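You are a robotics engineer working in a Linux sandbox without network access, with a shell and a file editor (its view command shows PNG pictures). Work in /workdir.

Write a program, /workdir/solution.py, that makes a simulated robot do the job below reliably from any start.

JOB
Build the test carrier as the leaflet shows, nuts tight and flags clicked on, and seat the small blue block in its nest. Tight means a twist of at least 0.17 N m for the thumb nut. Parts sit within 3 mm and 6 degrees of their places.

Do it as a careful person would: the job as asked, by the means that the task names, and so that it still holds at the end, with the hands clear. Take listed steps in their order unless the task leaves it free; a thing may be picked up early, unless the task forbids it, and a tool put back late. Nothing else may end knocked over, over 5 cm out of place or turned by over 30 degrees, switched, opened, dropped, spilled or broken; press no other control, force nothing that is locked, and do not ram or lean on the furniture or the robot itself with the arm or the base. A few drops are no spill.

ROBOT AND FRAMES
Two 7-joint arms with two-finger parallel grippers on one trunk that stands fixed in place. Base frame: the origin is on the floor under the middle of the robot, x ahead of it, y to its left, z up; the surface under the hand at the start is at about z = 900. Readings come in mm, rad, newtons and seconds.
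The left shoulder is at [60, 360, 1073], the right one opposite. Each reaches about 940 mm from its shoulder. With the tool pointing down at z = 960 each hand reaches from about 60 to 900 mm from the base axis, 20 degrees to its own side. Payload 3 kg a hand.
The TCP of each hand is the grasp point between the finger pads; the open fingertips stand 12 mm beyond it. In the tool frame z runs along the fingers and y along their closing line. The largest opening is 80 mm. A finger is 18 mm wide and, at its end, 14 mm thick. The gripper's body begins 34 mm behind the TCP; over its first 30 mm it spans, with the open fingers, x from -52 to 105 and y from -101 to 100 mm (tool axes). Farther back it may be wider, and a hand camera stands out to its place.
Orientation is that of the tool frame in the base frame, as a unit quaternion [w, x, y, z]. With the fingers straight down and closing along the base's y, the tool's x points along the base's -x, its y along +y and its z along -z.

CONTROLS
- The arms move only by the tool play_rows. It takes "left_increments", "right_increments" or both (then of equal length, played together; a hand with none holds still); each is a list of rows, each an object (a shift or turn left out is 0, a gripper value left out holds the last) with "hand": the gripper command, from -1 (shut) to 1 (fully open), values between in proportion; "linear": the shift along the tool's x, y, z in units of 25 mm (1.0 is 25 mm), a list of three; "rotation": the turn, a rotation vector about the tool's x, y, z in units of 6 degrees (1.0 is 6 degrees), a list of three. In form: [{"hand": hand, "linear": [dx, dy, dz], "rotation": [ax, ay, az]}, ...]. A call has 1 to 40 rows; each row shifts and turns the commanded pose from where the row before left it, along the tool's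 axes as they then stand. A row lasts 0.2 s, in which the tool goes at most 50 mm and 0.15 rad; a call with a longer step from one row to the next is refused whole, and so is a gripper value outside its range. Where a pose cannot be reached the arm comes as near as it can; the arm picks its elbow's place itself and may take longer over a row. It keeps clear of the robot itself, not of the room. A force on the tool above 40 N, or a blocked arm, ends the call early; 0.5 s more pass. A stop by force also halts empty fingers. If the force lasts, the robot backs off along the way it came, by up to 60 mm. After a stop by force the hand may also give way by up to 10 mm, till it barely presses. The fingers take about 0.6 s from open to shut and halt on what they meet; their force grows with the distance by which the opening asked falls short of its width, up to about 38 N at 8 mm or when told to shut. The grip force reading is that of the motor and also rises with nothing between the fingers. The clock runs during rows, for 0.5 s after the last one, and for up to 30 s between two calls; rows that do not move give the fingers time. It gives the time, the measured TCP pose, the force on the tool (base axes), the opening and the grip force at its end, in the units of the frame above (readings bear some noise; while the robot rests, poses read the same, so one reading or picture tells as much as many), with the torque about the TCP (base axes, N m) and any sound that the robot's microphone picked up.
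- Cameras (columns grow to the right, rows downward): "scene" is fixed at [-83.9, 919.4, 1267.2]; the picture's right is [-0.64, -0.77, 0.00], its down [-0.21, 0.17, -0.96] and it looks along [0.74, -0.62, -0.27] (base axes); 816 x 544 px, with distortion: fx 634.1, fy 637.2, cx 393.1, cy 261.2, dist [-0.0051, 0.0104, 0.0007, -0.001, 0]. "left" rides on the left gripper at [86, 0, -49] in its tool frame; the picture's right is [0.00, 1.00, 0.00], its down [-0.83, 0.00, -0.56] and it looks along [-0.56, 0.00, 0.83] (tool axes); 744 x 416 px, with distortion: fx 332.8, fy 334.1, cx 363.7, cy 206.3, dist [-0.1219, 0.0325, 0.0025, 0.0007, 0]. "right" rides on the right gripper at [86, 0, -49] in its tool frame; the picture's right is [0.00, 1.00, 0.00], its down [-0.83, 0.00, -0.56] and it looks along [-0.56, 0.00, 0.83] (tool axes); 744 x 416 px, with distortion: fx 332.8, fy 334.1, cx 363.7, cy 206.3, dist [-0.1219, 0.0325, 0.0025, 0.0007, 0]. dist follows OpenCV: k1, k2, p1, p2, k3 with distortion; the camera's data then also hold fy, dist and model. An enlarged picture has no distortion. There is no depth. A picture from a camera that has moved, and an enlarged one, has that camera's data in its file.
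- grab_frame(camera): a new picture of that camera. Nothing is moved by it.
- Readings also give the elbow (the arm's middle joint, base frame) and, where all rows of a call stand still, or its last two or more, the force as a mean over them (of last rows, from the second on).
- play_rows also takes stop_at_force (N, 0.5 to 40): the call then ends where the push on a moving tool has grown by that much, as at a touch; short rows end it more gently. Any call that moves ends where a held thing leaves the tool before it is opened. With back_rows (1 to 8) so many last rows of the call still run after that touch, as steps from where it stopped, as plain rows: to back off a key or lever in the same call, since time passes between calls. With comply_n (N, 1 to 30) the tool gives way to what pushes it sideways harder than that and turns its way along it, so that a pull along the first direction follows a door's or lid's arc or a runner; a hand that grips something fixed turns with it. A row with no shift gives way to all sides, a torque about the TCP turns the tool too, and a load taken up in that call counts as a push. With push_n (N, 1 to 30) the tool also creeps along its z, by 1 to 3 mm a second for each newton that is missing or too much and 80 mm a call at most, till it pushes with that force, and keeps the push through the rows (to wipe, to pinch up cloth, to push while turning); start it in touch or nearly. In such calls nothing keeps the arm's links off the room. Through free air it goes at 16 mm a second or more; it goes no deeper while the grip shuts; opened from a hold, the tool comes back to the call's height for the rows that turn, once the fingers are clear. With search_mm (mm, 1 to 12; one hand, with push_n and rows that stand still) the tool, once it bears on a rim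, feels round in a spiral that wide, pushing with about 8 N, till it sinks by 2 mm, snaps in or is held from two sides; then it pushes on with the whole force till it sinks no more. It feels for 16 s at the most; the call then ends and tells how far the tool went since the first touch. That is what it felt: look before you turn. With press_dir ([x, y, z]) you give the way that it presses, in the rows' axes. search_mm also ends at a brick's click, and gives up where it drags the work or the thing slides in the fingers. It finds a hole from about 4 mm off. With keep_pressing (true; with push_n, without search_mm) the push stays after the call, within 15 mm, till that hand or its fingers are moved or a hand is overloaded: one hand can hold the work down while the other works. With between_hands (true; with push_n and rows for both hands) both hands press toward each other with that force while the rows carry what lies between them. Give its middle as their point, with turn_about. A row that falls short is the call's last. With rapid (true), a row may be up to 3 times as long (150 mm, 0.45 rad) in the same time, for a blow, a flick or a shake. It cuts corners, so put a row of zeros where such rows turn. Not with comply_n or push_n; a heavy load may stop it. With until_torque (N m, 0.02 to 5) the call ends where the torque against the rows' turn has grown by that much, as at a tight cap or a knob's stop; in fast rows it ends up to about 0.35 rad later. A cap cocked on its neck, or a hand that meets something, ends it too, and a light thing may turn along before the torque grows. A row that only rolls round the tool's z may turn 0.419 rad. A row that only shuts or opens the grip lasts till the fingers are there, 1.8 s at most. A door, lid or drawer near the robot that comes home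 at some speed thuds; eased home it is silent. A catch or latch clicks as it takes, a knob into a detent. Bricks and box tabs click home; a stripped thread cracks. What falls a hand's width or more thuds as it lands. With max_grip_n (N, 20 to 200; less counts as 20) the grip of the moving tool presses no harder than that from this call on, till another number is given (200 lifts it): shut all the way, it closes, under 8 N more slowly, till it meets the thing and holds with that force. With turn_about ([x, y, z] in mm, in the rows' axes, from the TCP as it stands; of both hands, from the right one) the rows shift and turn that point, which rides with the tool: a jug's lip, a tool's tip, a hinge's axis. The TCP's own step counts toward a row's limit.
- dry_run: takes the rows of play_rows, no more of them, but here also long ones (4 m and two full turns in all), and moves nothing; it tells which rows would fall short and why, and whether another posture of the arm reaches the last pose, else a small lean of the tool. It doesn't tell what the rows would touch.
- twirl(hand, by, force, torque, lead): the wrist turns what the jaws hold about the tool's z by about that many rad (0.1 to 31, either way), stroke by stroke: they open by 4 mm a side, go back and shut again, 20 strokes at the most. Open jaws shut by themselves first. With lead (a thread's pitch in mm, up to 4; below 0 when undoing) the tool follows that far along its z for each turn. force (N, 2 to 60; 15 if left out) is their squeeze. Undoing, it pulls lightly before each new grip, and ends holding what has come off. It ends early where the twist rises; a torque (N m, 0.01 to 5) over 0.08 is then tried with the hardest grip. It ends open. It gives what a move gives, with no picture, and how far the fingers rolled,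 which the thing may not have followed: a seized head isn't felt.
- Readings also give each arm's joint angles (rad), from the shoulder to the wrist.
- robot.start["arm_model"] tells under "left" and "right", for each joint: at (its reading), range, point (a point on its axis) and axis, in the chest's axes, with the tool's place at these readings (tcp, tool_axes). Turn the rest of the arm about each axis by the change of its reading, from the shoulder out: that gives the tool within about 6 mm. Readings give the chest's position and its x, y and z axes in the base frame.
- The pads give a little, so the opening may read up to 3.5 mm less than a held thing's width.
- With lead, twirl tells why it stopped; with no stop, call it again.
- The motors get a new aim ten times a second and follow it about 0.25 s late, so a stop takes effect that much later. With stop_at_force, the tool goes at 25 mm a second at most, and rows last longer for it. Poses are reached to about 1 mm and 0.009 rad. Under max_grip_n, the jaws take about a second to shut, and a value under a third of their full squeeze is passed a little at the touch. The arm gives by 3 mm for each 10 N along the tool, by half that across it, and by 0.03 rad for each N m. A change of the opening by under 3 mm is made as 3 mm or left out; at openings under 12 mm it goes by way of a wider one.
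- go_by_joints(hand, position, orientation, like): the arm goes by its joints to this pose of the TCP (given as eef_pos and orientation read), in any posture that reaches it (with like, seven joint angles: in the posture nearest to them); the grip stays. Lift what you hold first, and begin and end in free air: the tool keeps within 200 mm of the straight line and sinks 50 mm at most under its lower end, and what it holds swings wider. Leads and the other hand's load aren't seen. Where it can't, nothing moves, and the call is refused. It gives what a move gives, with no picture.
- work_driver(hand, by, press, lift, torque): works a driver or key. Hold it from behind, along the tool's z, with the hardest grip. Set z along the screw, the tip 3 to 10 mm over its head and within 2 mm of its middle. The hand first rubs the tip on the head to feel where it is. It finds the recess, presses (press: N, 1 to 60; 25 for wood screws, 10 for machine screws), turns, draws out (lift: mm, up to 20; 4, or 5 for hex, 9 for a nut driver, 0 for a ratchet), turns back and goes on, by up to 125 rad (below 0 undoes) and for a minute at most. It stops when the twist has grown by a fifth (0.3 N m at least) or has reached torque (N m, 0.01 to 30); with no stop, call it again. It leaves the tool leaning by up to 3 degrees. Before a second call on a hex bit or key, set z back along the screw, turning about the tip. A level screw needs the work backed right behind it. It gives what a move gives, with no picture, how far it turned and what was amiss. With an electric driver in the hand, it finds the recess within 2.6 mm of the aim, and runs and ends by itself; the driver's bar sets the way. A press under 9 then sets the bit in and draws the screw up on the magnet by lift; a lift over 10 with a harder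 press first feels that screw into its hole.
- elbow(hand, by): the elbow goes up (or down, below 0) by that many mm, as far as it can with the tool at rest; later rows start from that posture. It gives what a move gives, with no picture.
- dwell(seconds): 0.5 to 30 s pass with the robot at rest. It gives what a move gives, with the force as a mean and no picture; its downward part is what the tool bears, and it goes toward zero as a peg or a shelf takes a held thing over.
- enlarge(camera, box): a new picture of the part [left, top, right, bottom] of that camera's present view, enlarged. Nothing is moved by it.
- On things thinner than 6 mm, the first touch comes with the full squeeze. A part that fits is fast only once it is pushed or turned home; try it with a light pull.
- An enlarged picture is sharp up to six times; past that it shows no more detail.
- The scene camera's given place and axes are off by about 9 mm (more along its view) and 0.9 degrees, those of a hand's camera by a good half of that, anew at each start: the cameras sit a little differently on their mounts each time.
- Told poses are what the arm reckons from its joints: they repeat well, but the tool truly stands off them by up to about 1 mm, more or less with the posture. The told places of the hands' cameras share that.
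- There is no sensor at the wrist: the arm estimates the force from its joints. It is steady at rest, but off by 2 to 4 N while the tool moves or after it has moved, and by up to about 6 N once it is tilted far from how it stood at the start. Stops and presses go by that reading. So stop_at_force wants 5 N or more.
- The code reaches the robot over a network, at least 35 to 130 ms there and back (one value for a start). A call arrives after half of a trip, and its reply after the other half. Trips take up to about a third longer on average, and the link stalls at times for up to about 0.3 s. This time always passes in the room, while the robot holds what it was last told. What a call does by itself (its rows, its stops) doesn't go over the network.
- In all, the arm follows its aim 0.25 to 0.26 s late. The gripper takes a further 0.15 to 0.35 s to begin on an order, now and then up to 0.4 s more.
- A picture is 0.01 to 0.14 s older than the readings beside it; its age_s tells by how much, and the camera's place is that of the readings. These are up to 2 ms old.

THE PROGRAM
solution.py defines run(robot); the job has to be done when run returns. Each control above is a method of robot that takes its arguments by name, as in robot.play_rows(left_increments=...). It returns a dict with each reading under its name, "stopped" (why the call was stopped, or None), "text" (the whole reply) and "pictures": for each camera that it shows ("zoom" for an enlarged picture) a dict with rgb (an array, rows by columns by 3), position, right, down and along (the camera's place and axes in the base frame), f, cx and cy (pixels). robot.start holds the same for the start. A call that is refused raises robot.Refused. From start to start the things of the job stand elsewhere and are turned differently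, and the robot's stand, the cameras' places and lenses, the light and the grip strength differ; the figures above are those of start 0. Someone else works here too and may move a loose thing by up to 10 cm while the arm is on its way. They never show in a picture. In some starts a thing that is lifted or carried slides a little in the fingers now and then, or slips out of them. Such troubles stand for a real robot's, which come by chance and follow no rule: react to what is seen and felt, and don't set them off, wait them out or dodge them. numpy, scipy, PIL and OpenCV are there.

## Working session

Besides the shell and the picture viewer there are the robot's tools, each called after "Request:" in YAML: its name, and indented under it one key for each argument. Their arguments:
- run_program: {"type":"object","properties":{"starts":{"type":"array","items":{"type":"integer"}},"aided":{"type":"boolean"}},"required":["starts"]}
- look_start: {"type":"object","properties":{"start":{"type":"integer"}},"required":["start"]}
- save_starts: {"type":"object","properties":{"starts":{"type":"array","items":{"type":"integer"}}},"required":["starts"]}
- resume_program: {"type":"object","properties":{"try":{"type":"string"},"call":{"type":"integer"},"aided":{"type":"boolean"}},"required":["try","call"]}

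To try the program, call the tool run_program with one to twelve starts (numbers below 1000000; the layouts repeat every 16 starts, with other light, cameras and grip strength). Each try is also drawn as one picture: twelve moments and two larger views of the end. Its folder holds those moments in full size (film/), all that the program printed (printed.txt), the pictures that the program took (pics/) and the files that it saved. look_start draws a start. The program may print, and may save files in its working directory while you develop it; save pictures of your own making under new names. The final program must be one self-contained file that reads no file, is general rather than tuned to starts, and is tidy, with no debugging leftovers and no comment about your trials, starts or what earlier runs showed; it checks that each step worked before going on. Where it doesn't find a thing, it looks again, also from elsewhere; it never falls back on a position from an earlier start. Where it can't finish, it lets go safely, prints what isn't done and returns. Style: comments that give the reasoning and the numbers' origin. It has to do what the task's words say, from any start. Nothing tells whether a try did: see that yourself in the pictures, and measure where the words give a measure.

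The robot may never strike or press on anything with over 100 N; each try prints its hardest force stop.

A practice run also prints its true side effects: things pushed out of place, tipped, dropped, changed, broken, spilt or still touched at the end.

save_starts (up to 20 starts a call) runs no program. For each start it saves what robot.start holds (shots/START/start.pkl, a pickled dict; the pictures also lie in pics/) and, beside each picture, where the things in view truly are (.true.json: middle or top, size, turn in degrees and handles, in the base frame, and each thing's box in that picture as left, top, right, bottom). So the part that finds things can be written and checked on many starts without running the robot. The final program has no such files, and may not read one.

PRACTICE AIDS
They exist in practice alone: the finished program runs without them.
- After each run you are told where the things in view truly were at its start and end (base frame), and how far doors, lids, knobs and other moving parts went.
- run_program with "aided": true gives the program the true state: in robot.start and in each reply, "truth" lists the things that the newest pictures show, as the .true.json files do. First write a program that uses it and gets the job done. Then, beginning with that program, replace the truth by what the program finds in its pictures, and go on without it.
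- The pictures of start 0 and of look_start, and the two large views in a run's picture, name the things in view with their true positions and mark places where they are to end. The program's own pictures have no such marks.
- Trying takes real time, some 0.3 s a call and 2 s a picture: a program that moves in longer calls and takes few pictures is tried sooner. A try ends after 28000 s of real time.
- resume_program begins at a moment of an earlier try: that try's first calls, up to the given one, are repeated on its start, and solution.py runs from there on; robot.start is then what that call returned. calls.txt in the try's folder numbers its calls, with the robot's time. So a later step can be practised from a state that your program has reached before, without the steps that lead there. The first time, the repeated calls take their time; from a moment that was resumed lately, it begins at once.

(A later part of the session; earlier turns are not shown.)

```bash
cd /workdir; cat src/60_bench*
```

```text
# ----------------------------------------------------------------------- keeping track of things

# What is looked for after the jig and the leaflet: shape, how many, and on what height it stands.
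# Large things come first, so that their details are not taken for small parts.
OBSTACLES = ((CUP, 3), (MEASURE, 1))
PARTS = (BRACKET, 1, REST), (PUCK, 1, 0), (BLOCK, 1, 0), (NUT, 2, 0), (FLAG, 2, 0), (LOADED_RAIL, 1, 0), (SPACER, 2, 0)
WORK_AREA = (300, 1050), (-450, 550)
LOOKOUTS = ((450, 260, OVER_ALL, 12), (450, 100, OVER_ALL, 12), (620, 100, OVER_ALL - 20, 6),
            (620, 260, OVER_ALL - 20, 6))   # x, y to the arm's own side, z and tilt


def around(pose, reach):
    return [(middle - reach, middle + reach) for middle in pose[:2, 3]]


class Bench:
    """What is known of the things on the counter, and the looking that keeps it up to date."""

    def __init__(self, robot):
        readings = dict(robot.start)
        self.arms = [Arm(robot, side, readings) for side in ('left', 'right')]   # the one at work first
        self.seen, self.lost, self.jig, self.counter = [], [], None, None

    @property
    def things(self):
        """The things whose places are known."""
        return [thing for thing in self.seen if not any(lost in thing.carriers() for lost in self.lost)]

    def others(self, part):
        return [thing for thing in self.things if thing is not part]

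    def all(self, shape):
        return [thing for thing in self.seen if thing.shape is shape]

    def lose(self, thing):
        """Notes that a thing is not where it was thought to be."""
        thing.put(thing.pose)
        self.lost.append(thing)

    def load(self, arm):
        """The part in this hand, if any. If the fingers have shut on nothing, it is lost."""
        for part in self.things:
            if part.on is arm and arm.opening < 1.5:
                self.lose(part)
            if part.on is arm:
                return part
        return None

    def any_load(self):
        return self.load(self.arms[0]) or self.load(self.arms[1])

    def go(self, arm, goal, opening=80):
        """Takes a hand to the goal by a clear way. An empty one opens meanwhile."""
        opening = None if self.load(arm) else opening
        route = plan_route(arm, goal, self.things)
        if not route:
            raise Trouble(f'the {arm.side} hand has no clear way to {goal[:3, 3].round()}')
        arm.way_back = [arm.pose, *route][::-1]
        arm.glide(*route, opening=opening)

    def travel(self, arm, goal, opening=80):
        """The same, after the other hand has made room."""
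        if arm is not self.arms[0]:
            self.go(self.arms[0], self.arms[0].waiting)
            self.arms.reverse()
        if arm.is_twisted:
            self.go(arm, raised(arm.waiting, 60))   # the hand may sink by 50 mm meanwhile
            arm.untwist()
        self.go(arm, goal, opening)

    def look_at(self, place, heights, arms, slant=0, earlier=()):
        """A view of a place from another side than the earlier views, or None if none can be had."""
        for height, arm in itertools.product(heights, sorted(arms, key=self.arms.index)):
            tool = plan_look(arm, place[:3, 3], height, slant, self.things, [view.tool for view in earlier])
            if tool is not None and plan_route(arm, tool, self.things):
                self.travel(arm, tool)
                return arm.look()
        return None

    def look_round(self, place, height=CARRY + 110, slant=0, arms=None):
        """Up to three views of a place from different sides; from high up till the leaflet is found.
        They are taken with empty hands, as a part in the hand would hide too much."""
        views, heights = [], (height, OVER_ALL) if self.all(LEAFLET) else (OVER_ALL,)
        arms = arms or [arm for arm in self.arms if not self.load(arm)]
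        while len(views) < 3 and (view := self.look_at(place, heights, arms, slant, views)):
            views.append(view)
        return views

    def overview(self, arm):
        views = []
        for x, y, z, tilt in LOOKOUTS:
            self.travel(arm, shift(x, 10 + y * arm.outward, z) @ turn('y', tilt) @ DOWN)
            views.append(arm.look())
        find_fingers(views)
        return views

    def calibrate(self, views):
        """Fits the cameras' mounts so that all these views agree on the jig and on the fingers."""
        freedom = {view.camera: (3, 3, 3, 0.6, 0.6, 0.6) for view in views}
        freedom[self.jig] = (5, 5, 0.5, 0, 0, 3)
        return fit([(view, thing) for view in views for thing in (self.jig, view.fingers)], freedom, (4, 2.5, 1.5, 1))

    def recheck(self, views, place, least=PRESENT):
        """Brings the loose things round a place up to date. Gives those that ought to show and do not."""
        missing = []
        for thing in self.things:
            is_near = thing.on is None and apart(thing.pose, place) < 130 + thing.shape.radius
            if is_near and is_in_view(thing, views, self.things):
                before = thing.pose
                if settle(thing, views, self.things) < least:
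                    thing.put(before)
                    missing.append(thing)
        return missing

    def refind(self, overhead, place):
        """Follows the things round a place that have been shifted too. One that does not show
        anywhere is taken to be covered."""
        missing = self.recheck(overhead.views, place, GOOD_MATCH)
        for thing in list(missing):
            if thing.shape in (JIG, LEAFLET) or any(apart(other.pose, thing.pose) < 10 for other in self.others(thing)):
                continue
            levels = {COUNTER, round(thing.points()[:, 2].min())}
            near = [other for other in self.others(thing) if other not in missing or other.shape is thing.shape]
            for again in overhead.find(thing.shape, 1, near, thing.shape.stances(levels)):
                if apart(again.pose, thing.pose) < 110:
                    thing.put(again.pose)
                    missing.remove(thing)

    def search(self, shape, near, **how):
        """Looks for one more thing of this shape from several sides: round a place, there again
        from lower down, and then all over the counter."""
        grid = [shift(x, y) for x in (480, 720) for y in (-280, -40, 200, 440)]
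        grid.sort(key=lambda place: apart(place, near))
        for place, height in [(near, 110), (near, 40)] + [(place, 110) for place in grid]:
            for _ in range(2):   # what shows far off the middle has to show again from close by
                place = shift(*place[:2, 3], COUNTER)
                if not (views := self.look_round(place, CARRY + height)):
                    break
                overhead = Overhead(views, *around(place, 110 + height + shape.radius), self.all(LEAFLET))
                self.refind(overhead, place)
                if not (found := overhead.find(shape, 1, self.things, **how)):
                    break
                if apart(found[0].pose, place) < 70:
                    return found[0]
                place = found[0].pose
        raise Gone(f'the {shape.name} is nowhere to be seen')

    def gather(self, overhead, shape, count, **how):
        """Finds so many things of a shape: in the overhead picture, or else by looking again."""
        self.seen += overhead.find(shape, count, self.things, **how)
        while len(self.all(shape)) < count:
            self.seen.append(self.search(shape, shift(600, 100), **how))
        return self.all(shape)

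    def survey(self):
        """Finds all things, and with the jig's pattern the true places of the hands' cameras."""
        left, right = self.arms
        for arm in self.arms:
            arm.move(raised(arm.pose, max(0.0, OVER_ALL - arm.pose[2, 3])))
        self.go(right, right.waiting)
        views = self.overview(left)
        self.jig, = self.gather(Overhead(views, *WORK_AREA, []), JIG, 1, least=0.9)
        self.calibrate(views)
        views += self.overview(right)
        self.calibrate(views)
        overhead = Overhead(views, (300, 1000), (-100, 900), [])
        stand, = self.gather(overhead, LEAFLET, 1, yaws=np.arange(-110, -69, 1.5), least=0.9)   # it faces the robot
        self.seen.append(Thing(BOTTLES, turn('z', -heading(stand.pose[:, 0])), stand))
        for arm in right, left:   # only views from several sides tell a camera's turn from its shift
            close = self.look_round(raised(self.jig.pose, DECK), CARRY + 20, 0, [arm])
            self.calibrate(close)
            self.calibrate(close + [view for view in views if view.camera is arm.camera])
        settle(stand, views, [], 8.0, 0)
        overhead = Overhead(views, *WORK_AREA, [stand])
        for shape, count in OBSTACLES:
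            self.seen += overhead.find(shape, count, self.things)
        for shape, count, height in PARTS:
            first = self.gather(overhead, shape, count, stances=[shift(z=COUNTER + height)])[0]
            if shape is BRACKET:
                self.seen.append(Thing(REST_BAR, raised(first.pose, -REST)))
            if shape is LOADED_RAIL:
                first.shape = RAIL
                self.seen += [Thing(WASHER, first.pose @ shift(s * ON_RAIL, 0, REST)) for s in SIDES]
        self.counter = overhead.bare_counter([thing for thing in self.things if thing.shape in GRIPS])

    def relocate(self, part, heights=()):
        """Finds a part that has been moved or has fallen. It may rest in any of its stances, on the
        counter, on something near or at one of these heights, or it may lean on something."""
        levels = {COUNTER, *heights}
        for thing in self.things:
            can_bear = thing.on or thing.shape in (JIG, REST_BAR, RAIL, PUCK)
            if can_bear and apart(thing.pose, part.pose) < 110 + thing.shape.radius:
                levels |= {thing.pose[2, 3] + solid.bounds[1][2, 0] for solid in thing.shape.solids}
        stances = part.shape.stances({round(level) for level in levels})
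        part.put(self.search(part.shape, part.pose, stances=stances, may_lean=True).pose)
        self.lost.remove(part)
        if part.is_lying():   # from above, a lying spacer looks square and a flag's ends look alike
            middle = shift(*part.middle())
            views = self.look_round(middle, CARRY + 10, 45)
            ways = [Thing(part.shape, middle @ turn('z', yaw) @ inverse(middle) @ part.pose) for yaw in (0, 90, 180, 270)]
            part.put(max(ways, key=lambda way: settle(way, views, self.others(part))).pose)

    def relocate_jig(self):
        """Finds the jig after it has been moved, together with all that sits on it."""
        yaws = heading(self.jig.pose[:, 0]) + np.arange(-90, 90, 2)
        self.jig.put(self.search(assembly(self.jig, self.seen), self.jig.pose, yaws=yaws, least=0.9).pose)
        self.lost.remove(self.jig)

    def jig_marks(self):
        """What the jig's place is told by: its belt and the large parts on it."""
        return [self.jig] + [thing for thing in self.things if thing.on is self.jig and thing.shape in (BRACKET, PUCK)]

    def find_jig(self, view, doubtful=None):
        """Measures where the jig stands, without regard to a doubtful part. Says whether it is
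        still about where it was."""
        marks = [thing for thing in self.jig_marks() if thing is not doubtful]
        before = [thing.local for thing in marks]
        self.jig.put(raised(self.jig.pose, COUNTER - self.jig.pose[2, 3]))
        freedom = {thing: (0.3, 0.3, 0.2, 0, 0, 0.4) for thing in marks} | {self.jig: (3, 3, 0.6, 0, 0, 2)}
        if fit([(view, thing) for thing in marks], freedom, (3, 2, 1), self.things) >= GOOD_MATCH:
            return True
        for thing, local in zip(marks, before):
            thing.local = local
        return False

    def check_jig(self, view):
        """Measures the jig before the hand goes down to it: in this view from where the hand is
        or else from a step aside, as a part in the hand can hide the whole belt."""
        if sum(len(view.visible_edges(thing, self.things)[0]) for thing in self.jig_marks()) > 40 and self.find_jig(view):
            return
        arm = self.arms[0]
        top, opening, cloud = arm.aim, arm.opening, Cloud(self.others(self.load(arm)))
        aside = max((top @ shift(y=60 * s) for s in SIDES), key=lambda tool: arm.room([tool], 80, cloud))
        self.go(arm, aside, opening)
        if not self.find_jig(arm.look()):
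            self.lose(self.jig)
            raise Trouble('the jig is not where it was')
        self.go(arm, top, opening)

    def find_hold(self, view, part, guesses=()):
        """Measures how a part sits in the fingers and gives the match. It may sit as it did, or as
        one of the guesses says, or it may have slid down, swung between the pads or been taken off
        its middle. The less likely a way is, the better it has to match."""
        arm, is_flat = part.on, part.shape.is_flat   # the pads keep only a tall part from leaning
        pinch = arm.pose @ shift(z=GRIPS[part.shape].depth)
        level = shift(*pinch[:3, 3]) @ turn('z', heading(pinch[:, 1]) - 90)

        def attempt(start, doubt):
            hold = Thing(None, level)
            part.put(start, hold)
            match = fit([(view, part)], {hold: (0.6, 0.25, 1.2, 4 if is_flat else 1.5, 2, 1.5)}, (2.5, 1.5, 1, 0.6))
            part.put(part.pose, arm)
            # Seen edge-on, all of a flat part's edges would fall on any one line in the picture.
            is_edge_on = is_flat and abs(tilt_of(part.local) + CAMERA_SLANT) < 6
            return match - doubt - is_edge_on, match, part.pose

        def best(*results):
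            return max(results, key=lambda result: result[0])

        result = best(attempt(part.pose, 0), *(attempt(arm.pose @ held, 0.02) for held in guesses))
        start, stride = result[2], min(10, 200 / part.shape.radius)   # degrees that move its ends by 3.5 mm
        changes = [(0.06 + 0.03 * abs(swing), raised(pinch @ turn('y', swing * stride) @ inverse(pinch), -slide))
                   for slide, swing in itertools.product(range(0, 13, 3), range(-4, 5))]
        changes += [(0.14, shift(*(along * level[:3, 0]))) for along in (3, -3, 6, -6)]
        for doubt, change in changes:
            if result[0] < 1 - doubt:
                result = best(result, attempt(change @ start, doubt))
        part.put(result[2], arm)
        return result[1]

    def check_hold(self, view, part, guesses=()):
        if not self.load(part.on):
            raise Slip(f'the {part.shape.name} has slipped out')
        if self.find_hold(view, part, guesses) < GOOD_MATCH:
            raise Trouble(f'the {part.shape.name} cannot be made out between the fingers')
```

```bash
cd /workdir; cat src/70_job*
```

```text
# ------------------------------------------------------------------------------------- the job

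TRIES = 12                            # for each step; setting a fallen part upright uses up a few
THREAD_PITCH, THREAD_TURNS = 1.0, 6   # from the start of the thread till the nut is on its washer
TORQUES = 0.25, 0.25, 0.22, 0.2       # N m: more than the 0.17 asked for, and less if the pads slip
LEDGE = 53.5                          # parts catch at this height on a stud, where its thread ends
FLAG_PUSHES = 22, 30                  # N: push fits go home under 24 N at the most


def seats_on(jig, puck):
    """The leaflet's steps. Each part's height follows from those of the parts under it."""
    def on_studs(shape, xs, z, slides):
        return [Seat(shape, jig, shift(x, 0, z), STUD_TOP - z, slides) for x in xs]

    studs = (STUD, -STUD)
    return (on_studs(BRACKET, [0], DECK, (7, 10, 14, 18, 24))
            + on_studs(SPACER, studs, DECK + 5, (1, 5, 10, 15, 20))
            + on_studs(PUCK, [0], DECK + 21, (0.5, 4))
            + on_studs(WASHER, studs, DECK + 29, (9, 11, 13))
            + on_studs(NUT, studs, DECK + 32 + THREAD_PITCH * THREAD_TURNS, (-1,))
            + [Seat(FLAG, puck, shift(0, y, 9.5), 10.5, (1.5,)) for y in studs]
            + [Seat(BLOCK, puck, shift(z=8), 16, (0.5, 3))])


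def least_match(part):
    """How well a part has to match before it is grasped. A fallen one's tilt is known less well."""
    return GOOD_MATCH if part.is_upright() else PRESENT


class Job(Bench):
    """The handling of the parts."""

    def __init__(self, robot):
        super().__init__(robot)
        self.fastened, self.undone = set(), 'all steps'

    # Going in and out

    def descend(self, arm, way, part):
        """Goes down through these poses, ready to stop at a touch."""
        if arm.move(*way, speed=25, stop_at=10)['stopped']:
            raise Trouble(f'the hand met something on its way to the {part.shape.name}')

    def withdraw(self, arm, way):
        """Lifts the hand through those poses of a way that lie above it. A part that sticks is let go."""
        def rest_of_way():
            return [pose for pose in way[:-1] if pose[2, 3] > arm.pose[2, 3] + 1] + way[-1:]

        if part := self.load(arm):
            with contextlib.suppress(Slip):
                if not arm.move(*rest_of_way(), speed=25, stop_at=15)['stopped']:
                    return
            self.lose(part)
        if arm.is_squeezing:
            arm.grip(arm.opening + RELEASE_PLAY)
        arm.move(*rest_of_way(), speed=80)

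    def rise(self, arm, top):
        """Lifts the hand straight up to the height of the pose top."""
        self.withdraw(arm, [raised(arm.aim, top[2, 3] - arm.aim[2, 3])])

    def release(self, part, pose, base=None):
        arm = part.on
        if not self.load(arm):
            raise Slip(f'the {part.shape.name} has slipped out')
        arm.grip(max(GRIPS[part.shape].width, arm.opening) + RELEASE_PLAY)
        part.put(pose, base)

    # Taking a part

    def drag(self, part, seat):
        """Draws a flat part into the open under the shut fingertips, which cling better than the counter."""
        if not (plan := plan_drag(self.arms, part, seat, self.others(part))):
            return False
        arm, touch, way = plan
        top = raised(touch, CARRY - COUNTER)
        self.travel(arm, top, 2)
        self.lose(part)
        try:
            arm.glide(top)
            self.descend(arm, [raised(touch, 10)], part)
            arm.move(raised(touch, -5), speed=8, stop_at=5)
            arm.wipe(way @ arm.aim, 7)
            part.put(way @ part.pose)
        finally:
            self.rise(arm, top)
        return True

    def choose_grasp(self, part, seat, failed):
        """Plans a grasp. If another loose part leaves too little room, that one is set aside first."""
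        is_leaning = part.shape is BRACKET and not part.is_upright()   # no finger gets at its lower edge
        grasp = None if is_leaning else plan_grasp(self.arms, part, seat, self.things, failed)[0]
        if seat and not is_leaning and (not grasp or grasp.room < 0):
            for other in self.others(part):
                if other.shape in GRIPS and other.on is None and apart(other.pose, part.pose) < 130:
                    freed, _ = plan_grasp(self.arms, part, seat, self.others(other), failed)
                    if freed and freed.room > 2:
                        self.pick(other, None, failed)
                        self.set_aside(other)
                        return self.choose_grasp(part, seat, failed)
        if not grasp:
            if not (part.shape.is_flat and self.drag(part, seat)):
                self.lose(part)   # a new look may show more room
            raise Trouble(f'there is no room to grasp the {part.shape.name}')
        return grasp

    def correct(self, grasp):
        """The grasp for where its part and the neighbours are seen now."""
        arm, part = grasp.arm, grasp.part
        if part in self.recheck([arm.look()], part.pose, least_match(part)):
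            self.lose(part)
            raise Trouble(f'the {part.shape.name} is not where it was')
        clouds = clouds_for(part, self.things)
        exact = Grasp(arm, part, grasp.yaw, grasp.bends).weigh(*clouds)
        if exact.room < min(grasp.room, AMPLE) - 2:
            exact = exact.improved(clouds, 150, np.random.default_rng(0))
        if exact.room <= SCANT:
            raise Trouble(f'there is less room at the {part.shape.name} than it seemed')
        return exact

    def close_on(self, grasp):
        """Shuts the fingers on the part. Gives the poses in the tool frame at which it may sit then."""
        arm, part = grasp.arm, grasp.part
        if grasp.needs_tips:   # the counter's height is felt better than it is known
            arm.move(raised(arm.aim, -5), speed=4, stop_at=5)
            arm.move(raised(arm.aim, 0.5))
        held = inverse(arm.pose) @ part.pose
        arm.grip(0)
        # The pads give by up to 3.5 mm; a part that has not turned square yet reads wider.
        if not -3.5 < arm.opening - grasp.grip.width < 2 + 0.5 * np.abs(grasp.bends[[1, 3]]).sum():
            closed = arm.opening
            arm.grip(grasp.opening)
            self.lose(part)
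            raise Trouble(f'the fingers closed to {closed:.1f} mm on the {part.shape.name}')
        # Closing draws the part to the middle between the fingers, and may turn it square to them.
        holds = [shift(y=-apply(held, grasp.pinch)[1]) @ held]
        for skew, lean in ((0.5, 0.5), (0, 0), (0, 1)):
            square = Grasp(arm, part, grasp.yaw, grasp.bends * (1, skew, 1, lean, 1, 1, 1))
            holds.append(inverse(square.tool) @ part.pose)
        part.local, part.on = holds.pop(), arm
        return holds

    def pick(self, part, seat, failed):
        """Takes a loose part, lifts it and measures how it sits in the fingers."""
        grasp = self.choose_grasp(part, seat, failed)
        arm = grasp.arm
        failed.append(grasp)   # till it has proved good
        self.travel(arm, grasp.way[-1], grasp.opening)
        grasp = self.correct(grasp)
        arm.move(grasp.way[-1], opening=grasp.opening)
        try:
            self.descend(arm, grasp.way[-2:0:-1], part)
            before, views = part.pose, [arm.look()]
            if is_in_view(part, views, self.things):
                if settle(part, views, self.things, 2.5) < least_match(part) or apart(before, part.pose) > 3:
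                    self.lose(part)
                    raise Trouble(f'the {part.shape.name} has moved')
            grasp = Grasp(arm, part, grasp.yaw, grasp.bends)
            arm.glide(grasp.way[1])
            self.descend(arm, grasp.way[:1], part)
            holds = self.close_on(grasp)
            failed.pop()
        finally:
            self.withdraw(arm, grasp.way)
        if part.on is not arm:
            raise Trouble(f'the {part.shape.name} has not come along')
        self.check_hold(arm.look(), part, holds)

    def set_down(self, part, tool):
        """Lowers the part in the hand till it touches, at about this pose of the tool, and lets go."""
        arm, top = part.on, part.on.aim
        try:
            if not arm.move(raised(tool, 6), speed=25, stop_at=8)['stopped']:
                arm.move(raised(tool, -15), speed=6, stop_at=5)
            pose = tool @ part.local
            self.release(part, raised(pose, COUNTER - apply(pose, part.shape.points)[:, 2].min()))
        finally:
            self.rise(arm, top)

    def set_aside(self, part, seat=None):
        """Sets the part in the hand down on bare counter, as upright as the hand can."""
        tool, short = plan_staging(self.arms, part, seat, self.others(part), *self.counter)
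        self.travel(part.on, raised(tool, CARRY - COUNTER))
        self.set_down(part, tool)
        if short > 5:   # it tips onto its foot or onto its side
            self.lose(part)

    # Putting a part on

    def ease_past(self, part, goal):
        """Rocks a part down from the present height by 5 mm, to the pose goal. It sways about its
        place with three unlike periods, so that its holes often cross the studs' middles, and
        bears on what holds it up with 5 N at most. Says whether it has followed."""
        arm, rows = part.on, 22
        height, phase = arm.aim[2, 3] - (goal @ inverse(part.local))[2, 3], 0
        for lower in (height / 2, 0):
            for size in (2, 2, 2.6, 2.6):
                poses = []
                for k in range(1, rows + 1):
                    x, y, yaw = size * min(1, k / 2, (rows - k) / 2) * np.sin((phase + k) * np.array([1.1, 0.83, 0.61]))
                    sway = shift(x, y, np.interp(k, (0, 14), (height, lower))) @ turn('z', 0.6 * yaw)
                    poses.append(goal @ sway @ inverse(part.local))
                arm.follow(poses)
                height, phase = lower, phase + rows
                if arm.pose[2, 3] - arm.aim[2, 3] < 1:
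                    break
            else:
                return False
        return True

    def thread_on(self, part, seat, home):
        """Lowers a part past the places where it can catch; says whether it got past them all."""
        arm, has_two_holes = part.on, part.shape in (BRACKET, PUCK)

        def tool(height):
            return raised(home, height) @ inverse(part.local)

        arm.move(tool(CARRY - home[2, 3]), tool(seat.mouth + 5), speed=50)
        arm.glide(tool(seat.mouth + 2.5))
        ledge = self.jig.pose[2, 3] + LEDGE - home[2, 3]
        for catch in (seat.mouth, ledge) if part.shape in (BRACKET, SPACER, PUCK) else (seat.mouth,):
            # Other parts mostly slip over the chamfer of their stud, pin or nest by themselves.
            is_easy = catch == seat.mouth and not has_two_holes
            if not is_easy or arm.move(tool(catch - 4), speed=8, stop_at=6)['stopped']:
                if arm.move(tool(catch + 1), speed=20, stop_at=12)['stopped']:
                    return False
                if not self.ease_past(part, raised(home, catch - 4)):
                    return False
            if part.shape.period:   # with one end caught, a wide part swings in the fingers and is hardly felt
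                arm.move(tool(catch - 6), speed=10)
                before = part.points()
                self.check_hold(arm.look(), part)
                if np.max(part.points()[:, 2] - before[:, 2]) > 3.5:
                    return False
        return True

    def place(self, part, seat):
        """Takes the part in the hand to its seat, lowers it by feel and lets go. If it cannot go
        there the way it is held, it is set down to be grasped anew."""
        arm, cloud = part.on, Cloud(self.others(part), seat.pose)
        placing, cost = plan_placing(arm, part.local, seat, cloud)
        if cost > 1.5 * RELAY or abs(tilt_of(part.local)) > 60:
            return self.set_aside(part, seat)
        yaw, slide = placing
        top = raised(seat.pose @ turn('z', yaw), CARRY - seat.pose[2, 3]) @ inverse(part.local)
        self.travel(arm, top)
        view = arm.look()
        self.check_hold(view, part)
        self.check_jig(view)
        home = seat.pose @ turn('z', yaw)
        tool = raised(home, slide) @ inverse(part.local)
        if arm.room([tool], GRIPS[part.shape].width + RELEASE_PLAY, Cloud(self.others(part), home)) < SCANT - 2:
            raise Trouble(f'the {part.shape.name} has slid so far that the hand has no room')
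        try:
            if not self.thread_on(part, seat, home):
                raise Trouble(f'the {part.shape.name} does not go on')
            arm.move(raised(arm.aim, home[2, 3] + slide - part.pose[2, 3]), speed=15, stop_at=10)
            self.release(part, home, seat.base)
        finally:
            self.rise(arm, top)

    def is_seated(self, part, view):
        """Whether a view shows a part in its seat and all the way down."""
        if not self.find_jig(view, part):
            return False
        home = part.local
        match = fit([(view, part)], {part: (0.6, 0.6, 3, 1, 1, 1)}, (3, 2, 1), self.things)
        high, part.local = (part.local - home)[2, 3], home
        return match >= GOOD_MATCH and high < 2

    def inspect(self, part, seat):
        """Checks a part that has been put on: in a picture from where the hand is and, if that
        leaves a doubt, in slanting ones from several sides, which show heights better."""
        if self.is_seated(part, self.arms[0].look()):
            return
        views = self.look_round(part.pose, CARRY + 50, CAMERA_SLANT)
        verdicts = [self.is_seated(part, view) for view in views if is_in_view(part, [view], self.things)]
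        if 2 * sum(verdicts) > len(verdicts):
            return
        if not any(self.find_jig(view, part) for view in views):
            self.lose(self.jig)
            raise Trouble('the jig is not where it was')
        self.lose(part)
        self.find_lost(seat)
        if part.on is None:
            raise Trouble(f'the {part.shape.name} is not in its place')

    # Making parts fast

    def free_rolls(self, part, height, opening):
        """The arm that can turn farthest with its TCP so high over a part's underside, pointing
        straight down, and the highest and lowest roll that it has room for."""
        cloud, choices = Cloud(self.others(part), part.pose), []
        for arm in self.arms:
            rolls = np.linspace(arm.most_roll - 6, 6 - arm.most_roll, 31)
            rooms = [arm.room([self.over(arm, part, height, roll)], opening, cloud) for roll in rolls]
            for is_free, group in itertools.groupby(zip(rolls, rooms), key=lambda entry: entry[1] > 0):
                span = [roll for roll, _ in group]
                if is_free:   # changing arms takes time
                    choices.append((span[0] - span[-1] + 30 * (arm is self.arms[0]), arm, span[0], span[-1]))
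        if not choices:
            raise Trouble(f'there is no room over the {part.shape.name}')
        return max(choices, key=lambda choice: choice[0])[1:]

    @staticmethod
    def over(arm, part, height, roll):
        return arm.pose_of(np.r_[raised(part.pose, height)[:3, 3], roll, 0, 0])

    def tighten(self, nut, seat):
        """Runs a nut down its thread in long light strokes and has the wrist tighten it."""
        grip = GRIPS[NUT]
        height, opening = NUT.height + 1, grip.width + 8   # the fingertips end over the nest's rim
        arm, first, last = self.free_rolls(nut, height + self.turns_made(nut, seat) - THREAD_TURNS, opening)
        top = self.over(arm, nut, height + CARRY - nut.pose[2, 3], first)
        self.travel(arm, top, opening)
        self.check_jig(arm.look())
        try:
            self.descend(arm, [self.over(arm, nut, height, first)], nut)
            # The last quarter turn is left to the wrist, which feels the nut come home.
            while (stroke := min(first - last, (THREAD_TURNS - 0.25 - self.turns_made(nut, seat)) * 360)) > 50:
                arm.glide(self.over(arm, nut, height, first))
                arm.grip(grip.width - 4.5)   # about 20 N
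                arm.roll(stroke, THREAD_PITCH)
                nut.local = raised(nut.local, -THREAD_PITCH * stroke / 360)
                arm.grip(opening)
                arm.roll(-stroke)
            arm.move(self.over(arm, nut, height, min(first, (first + last) / 2 + 60)))
            for torque in TORQUES:
                reply = arm.call('twirl', hand=arm.side, by=12, force=15, torque=torque, lead=THREAD_PITCH)
                if 'rose to the torque' in (reply['stopped'] or ''):
                    break
            else:
                raise Trouble('the nut has not come tight')
            nut.local = raised(nut.local, (self.turns_made(nut, seat) - THREAD_TURNS) * THREAD_PITCH)
        finally:
            self.rise(arm, top)

    @staticmethod
    def turns_made(nut, seat):
        return (seat.pose - nut.pose)[2, 3] / THREAD_PITCH

    def click_on(self, flag):
        """Presses on a flag with the shut fingertips till it is heard to snap."""
        height = FLAG.height + FINGERTIP
        arm, first, last = self.free_rolls(flag, height, 2)
        pressing = self.over(arm, flag, height, np.clip(arm.numbers(arm.pose)[3], last, first))
        self.travel(arm, raised(pressing, 45), 2)
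        self.check_jig(arm.look())
        pressing[:3, 3] = raised(flag.pose, height)[:3, 3]
        arm.has_heard_snap = False
        try:
            self.descend(arm, [raised(pressing, 6)], flag)
            for push in FLAG_PUSHES:
                if not arm.has_heard_snap:   # the arm gives by less than 0.8 mm for each newton
                    arm.glide(raised(pressing, 4))
                    arm.move(raised(pressing, -0.8 * push), speed=4, stop_at=push)
        finally:
            self.rise(arm, raised(pressing, 45))
        if not arm.has_heard_snap:
            flag.put(flag.pose)
            raise Trouble('the flag has not clicked')

    # The steps

    def find_lost(self, seat):
        """Finds what is lost. A part may well have fallen into its seat, or have caught on the way."""
        if self.jig in self.lost:
            self.relocate_jig()
        while self.lost:
            part = self.lost[0]
            is_due = part.shape is seat.shape
            self.relocate(part, (seat.pose[2, 3], COUNTER + LEDGE) if is_due else ())
            if is_due:
                seat.claim(part)

    def mount(self, seat):
        """Does one of the leaflet's steps, or checks it again, and makes good what goes wrong."""
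        failed, setbacks = [], 0
        for _ in range(TRIES):
            try:
                load = self.any_load()
                self.find_lost(seat)
                part = self.part_for(seat)
                if load and (load is not part or setbacks > 1):
                    self.set_aside(load)
                    continue
                if part.on is None:
                    self.pick(part, seat, failed)
                if part.on in self.arms:
                    self.place(part, seat)
                if part.on is seat.base:
                    self.inspect(part, seat)
                    if part.shape in (NUT, FLAG) and part not in self.fastened:
                        self.tighten(part, seat) if part.shape is NUT else self.click_on(part)
                        self.fastened.add(part)
                        self.inspect(part, seat)
                    return
            except Gone:
                raise
            except Trouble as trouble:
                print(f'Setback: {trouble}.')
                setbacks = setbacks + 1 if self.any_load() else 0
        raise Trouble(f'the {seat.shape.name} could not be put in its place')

    def part_for(self, seat):
        """The part that is in this seat or on its way there, else the nearest loose one."""
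        parts = [part for part in self.all(seat.shape) if part.on is not seat.base or apart(part.pose, seat.pose) < 5]
        return min(parts, key=lambda part: (part.on is None, apart(part.pose, seat.pose)))

    def work_through(self, seats):
        for number, seat in enumerate(seats):
            self.undone = ', '.join(later.shape.name for later in seats[number:])
            self.mount(seat)

    def build(self):
        self.survey()
        puck, = self.all(PUCK)
        seats = seats_on(self.jig, puck)
        self.work_through(seats)
        # A last look at all that shows from above.
        self.look_at(raised(puck.pose, 25), (CARRY + 90, OVER_ALL), self.arms)
        self.work_through([seat for seat in seats if seat.shape in (NUT, FLAG, BLOCK)])

    def stand_clear(self):
        """Sets down what is in a hand, if need be right where it is, and takes the hands away."""
        if part := self.any_load():
            with contextlib.suppress(Trouble):
                self.set_aside(part)
        if part := self.any_load():
            self.set_down(part, raised(part.on.aim, COUNTER - part.points()[:, 2].min()))
        self.go(self.arms[0], self.arms[0].waiting)


def run(robot):
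    job = Job(robot)
    try:
        job.build()
        print('The carrier is built, its nuts are tight, its flags clicked on, and the block is in its nest.')
    except Trouble as trouble:
        print(f'Stopped: {trouble}. Not done: {job.undone}.')
    try:
        job.stand_clear()
    except Trouble as trouble:
        print(f'The hand is not clear of the work: {trouble}.')
```

```bash
cd /workdir; sed -n 38,112p src/50_plan.py; cat dev/hook.py; cat build.sh; cat /tmp/b8.py
```

```text
class Seat(NamedTuple):
    """Where a part goes: a pose on its base. It meets its stud, pin or nest at mouth mm over that
    pose, and may be let go at any of the heights in slides, to slide the rest of the way."""
    shape: Shape
    base: Thing
    local: np.ndarray
    mouth: float
    slides: tuple = (0,)

    @property
    def pose(self):
        return self.base.pose @ self.local

    def claim(self, part):
        """Takes a part that has been found in this seat as being there. Only a nut can be lower."""
        off = inverse(self.pose) @ part.pose
        yaw = heading(off[:, 0])
        skew = wrap(yaw, self.shape.period) if self.shape.period else 0
        if part.is_upright() and np.hypot(*off[:2, 3]) < 3 and off[2, 3] < 2.5 and abs(skew) < 6:
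            sunk = min(0.0, off[2, 3]) * (self.shape is NUT)
            part.put(self.pose @ shift(z=sunk) @ turn('z', yaw - skew), self.base)


def tilt_of(held):
    """How far the tool has to tilt for a part that it holds at this pose to stand upright."""
    return heading((-held[2, 2], held[0, 2]))


def effort(arm, tool):
    """What speaks against a pose: a nearly straight arm feels badly, and a long roll takes time."""
    roll = abs(arm.numbers(tool)[3] - arm.numbers(arm.pose)[3])
    return 0.2 * max(0.0, arm.stretch(tool) - 675) + 0.01 * roll


def squeeze(room):
    """What speaks against a pose with so little room."""
    return 2.5 * max(0.0, AMPLE - room) + 10 * max(0.0, -room)


def cheapest(options, *further_costs):
    """Of options (cost, choice), the choice whose cost plus further costs is least, with that sum.
    The further costs are dear to work out, so choices that cannot win are passed over."""
    best, least = None, np.inf
    for total, choice in sorted(options, key=lambda option: option[0]):
        for further_cost in further_costs:
            if total < least:
                total += further_cost(choice)
        if total < least:
            best, least = choice, total
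    return best, least


def plan_placing(arm, held, seat, cloud):
    """For a part that sits in the hand at pose held: by how much to turn it about its seat's axis
    and how far over the seat to let go (None if there is no way), and what that costs."""
    aiming = 0.6 * max(0.0, FLAT_VIEW - tilt_of(held)) ** 2 if seat.mouth else 0.0
    if aiming > 2 * RELAY:
        return None, np.inf
    width, rise = GRIPS[seat.shape].width, CARRY - seat.pose[2, 3]
    tools = {yaw: seat.pose @ turn('z', yaw) @ inverse(held) for yaw in range(0, 360, seat.shape.period or 15)}

    def tightness(choice):
        way = [raised(tools[choice[0]], z) for z in (choice[1], (choice[1] + rise) / 2, rise)]
        room = arm.room(way, width + RELEASE_PLAY, cloud)
        if room > SCANT:
            room = min(room, arm.room(way[:1], width - 1, cloud))
        return squeeze(room) if room > SCANT else np.inf

    costs = {yaw: aiming + effort(arm, raised(tool, rise)) for yaw, tool in tools.items()}
    return cheapest([(costs[yaw] + 0.4 * (slide - seat.slides[0]), (yaw, slide))
                     for yaw in tools for slide in seat.slides], tightness)


def is_alike_all_round(part):


# ======================================================================= DEV HOOK (not in the final program)
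import time as _time, pickle as _pickle, os as _os, traceback as _tb
np.set_printoptions(precision=2, suppress=True, linewidth=200)
class _D: quiet=False; job=None; n=0; shots=[]; truth=None; calls=0; t0=_time.time(); log=None; fits=[]; robot=None
def _log(*a):
    if _D.log is None: _D.log=open('log.txt','w')
    print(*a,file=_D.log,flush=True)
def _desc(T): return np.r_[T[:3,3],Rotation.from_matrix(T[:3,:3]).as_euler('ZYX',degrees=True)].round(1)
def _delta(T): return np.r_[T[:3,3],np.degrees(Rotation.from_matrix(T[:3,:3]).as_rotvec())].round(2)
_call0=Arm.call
def _call(self,control,**k):
    t=_time.time(); _D.calls+=1; h=self.side
    try: r=_call0(self,control,**k)
    except Trouble as e:
        _log('  #%d %s %s RAISED %s'%(_D.calls,h[0],control,e),self.numbers(self.pose).round(1),'w',self.opening,self.readings.get('stopped')); raise
    if control=='enlarge': _D.reply=r; return r
    rows=k.get(h+'_increments',[]); hand=[x['hand'] for x in rows if 'hand' in x]
    extra=[l for l in r['text'].split('\n') if not l.startswith(('clock','left_','right_','chest','left joints','right joints','stops so far','truth')) and l.strip()]
    _log('  #%d t%.0f %s %s n%d%s%s'%(_D.calls,r['clock'],h[0],control[:5],len(rows),' hand%.0f'%((hand[0]+1)*40) if hand else '',' stop%g'%k['stop_at_force'] if 'stop_at_force' in k else ''),self.numbers(self.pose).round(1),'F',r[h+'_ft_force'],'w',r[h+'_width'],'J',np.round(r[h+'_joint angles'],1)[:3].tolist(),'sw %.0f'%np.linalg.norm(self.links(self.pose)[1][1]-r[h+'_elbow']),'(%.0fs)'%(_time.time()-t),' | '.join(extra)[:300])
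    return r
Arm.call=_call
_NAMES={'jig':'belt jig','bracket':'belt bracket','puck':'carrier puck','spacer':'spacer','washer':'washer','block':'small block','thumb nut':'thumb nut','flag':'sensor flag'}
_look0=Arm.look
def _look(self):
    v=_look0(self); r=_D.reply; p=r['pictures']['zoom']
    v.rgb=p['rgb']; v.n=_D.n; _D.n+=1; v.truth=r.get('truth')
    state=[(t.shape.name,t.pose.copy(),t.on is self) for t in _D.job.things]
    _pickle.dump(dict(pic={k:p[k] for k in('rgb','f','cx','cy')},tool=self.pose,mount=self.camera.local.copy(),opening=self.opening,side=self.side,truth=v.truth,things=state),open('view%03d.pkl'%v.n,'wb'))
    _log('  #%d look %d'%(_D.calls,v.n),self.side,*[l for l in r['text'].split('\n') if 'heard' in l])
    return v
Arm.look=_look
def _err(view,thing):
    c=[t for t in (view.truth or []) if t['name']==_NAMES.get(thing.shape.name)]
    if not c: return ''
    mid=apply(thing.pose,(0,0,thing.shape.height/2)); t=min(c,key=lambda t:np.linalg.norm(t['centre']-mid))
    return 'ERR %s yaw %.1f truetilt %s'%((mid-t['centre']).round(1),wrap(heading(thing.pose[:,0])-t['yaw'],thing.shape.period or 1e-6),t.get('tilt'))
def _draw(view,things,others):
    im=cv2.resize((255*(view.rgb[...,::-1]/255.)**0.7).astype(np.uint8),None,fx=2,fy=2,interpolation=cv2.INTER_CUBIC)
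    for t in things:
        P=view.visible_edges(t,others)[0] if t.shape.name!='fingers' else apply(t.pose,t.shape.edges[:,:3])
        if len(P):
            for u in view.project(P)[0]: cv2.circle(im,(int((u[0]+.5)*32-8),int((u[1]+.5)*32-8)),14,(0,255,0),-1,cv2.LINE_AA,4)
    cv2.imwrite('o%03d.jpg'%view.n,im)
_fit0=fit
def fit(sightings,freedom,reaches,others=()):
    m=_fit0(sightings,freedom,reaches,others)
    if not _D.quiet and 0<len(sightings)<=3 and hasattr(sightings[0][0],'n'):
        v=sightings[0][0]
        _log('     fit v%d %.2f'%(v.n,m),*['%s %s %s;'%(t.shape.name,_desc(t.pose),_err(v,t)) for t in dict.fromkeys(t for _,t in sightings) if t.shape.name!='fingers'])
        v.drawn=getattr(v,'drawn',set())|{t for _,t in sightings}; _draw(v,v.drawn,others)
    return m
def _wrap(owner,name,after=None):
    f=getattr(owner,name)
    def g(self,*a,**k):
        _log('>',name,*[x.shape.name for x in a if hasattr(x,'shape') and isinstance(x.shape,Shape)][:1],'[%.0f real, %.0f cpu]'%(_time.time()-_D.t0,_time.process_time()))
        r=f(self,*a,**k)
        if after: after(self,r,*a)
        return r
    setattr(owner,name,g)
def _after_survey(job,r):
    for t in job.things: _log('    thing',t.shape.name,_desc(t.pose)[:4])
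def _after_cal(job,r,views): _log('    cal %.2f'%r,_desc(job.jig.pose)[:4],*[(a.side,_delta(inverse(nominal_mount())@a.camera.local)) for a in job.arms])
def _after_grasp(job,g,*a): _log('    grasp',g.arm.side,'yaw',g.yaw,'bends',g.bends.round(1),'room %.1f cost %.1f'%(g.room,g.cost))
def _after_reloc(job,r,part,*a): _log('    found',part.shape.name,_desc(part.pose),'truth',[(t['centre'],t['yaw'],t.get('tilt')) for t in (_D.reply.get('truth') or []) if t['name']==_NAMES.get(part.shape.name)])
_fh0=Job.find_hold
def _fh(self,view,part,guesses=()):
    exp=part.local; _D.quiet=True; m=_fh0(self,view,part,guesses); _D.quiet=False; L=shift(z=GRIPS[part.shape].depth)
    _log('    hold v%d %.2f'%(view.n,m),'moved',_delta(inverse(L)@part.local@inverse(exp)@L),_desc(part.pose),_err(view,part)); view.drawn=getattr(view,'drawn',set())|{part}; _draw(view,view.drawn,self.things)
    return m
Job.find_hold=_fh
def _quiet(owner,name):
    f=getattr(owner,name)
    def g(self,*a,**k):
        q=_D.quiet; _D.quiet=True
        try: return f(self,*a,**k)
        finally: _D.quiet=q
    setattr(owner,name,g)
_quiet(Overhead,'find')
_re0=Job.recheck
def _re(self,views,place,*a):
    q=_D.quiet; _D.quiet=True; before={t:t.pose for t in self.things}; r=_re0(self,views,place,*a); _D.quiet=q
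    near=[t for t in self.things if t.on is None and apart(t.pose,place)<130+t.shape.radius]
    _log('    recheck v%d'%views[0].n,*['%s %s;'%(t.shape.name,'MISSING' if t in r else '%.1f'%apart(t.pose,before[t])) for t in near],*[_err(views[0],t) for t in near if apart(t.pose,place)<6]); _draw(views[0],near,self.things)
    return r
Job.recheck=_re
for _n,_a in dict(survey=_after_survey,calibrate=_after_cal,search=None,relocate=_after_reloc,relocate_jig=None,drag=None,click_on=None,choose_grasp=_after_grasp,pick=None,place=None,set_aside=None,inspect=None,tighten=None,ease_past=None).items(): _wrap(Job,_n,_a)
_init0=Job.__init__
def _init(self,robot): _init0(self,robot); _D.job=self
Job.__init__=_init
_print0=print
def print(*a,**k):
    _print0(*a,**k)
    if 'file' not in k: _log('!!!',*a)
_run0=run
def run(robot):
    try: _run0(robot)
    except Exception: print(_tb.format_exc())
    _log('END [%.0f real, %.0f cpu]'%(_time.time()-_D.t0,_time.process_time()))
#!/bin/sh
# build.sh [dev]: concatenates src into solution.py
cd /workdir; cat src/*.py > solution.py
[ "$1" = dev ] && cat dev/hook.py >> solution.py
python -m py_compile solution.py && wc -l solution.py
exec(open('/workdir/dev/off.py').read())
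run='031_start1032'
L=runview(run,14); R=runview(run,11)
ims=[]
d=open(f'/workdir/runs/{run}/log.txt').read()
import re
c=[l for l in d.split('\n') if 'cal ' in l][-1]
x=np.array([float(q) for q in re.search(r"'right', array\(\[([^\]]*)\]",c).group(1).split(',')])
mount=nominal_mount()@twist(np.r_[x[:3],np.radians(x[3:])])
jig=[t for t in L.things if t.shape is JIG][0]
for n in (4,5,6,7,8,9,10):
    v=runview(run,n); v.camera.local=mount
    j=Thing(JIG,jig.pose.copy())
    ims.append(draw(v,[j,v.fingers]))
    m=fit([(v,j)],{j:(3,3,.6,0,0,2)},(4,3,2,1)); print(n,v.side,'%.2f'%m,desc(j.pose)[:4],fit([(v,v.fingers)],{j:(1,1,1,0,0,0)},(1,)))
grid(ims,'/tmp/a.png',2)
```

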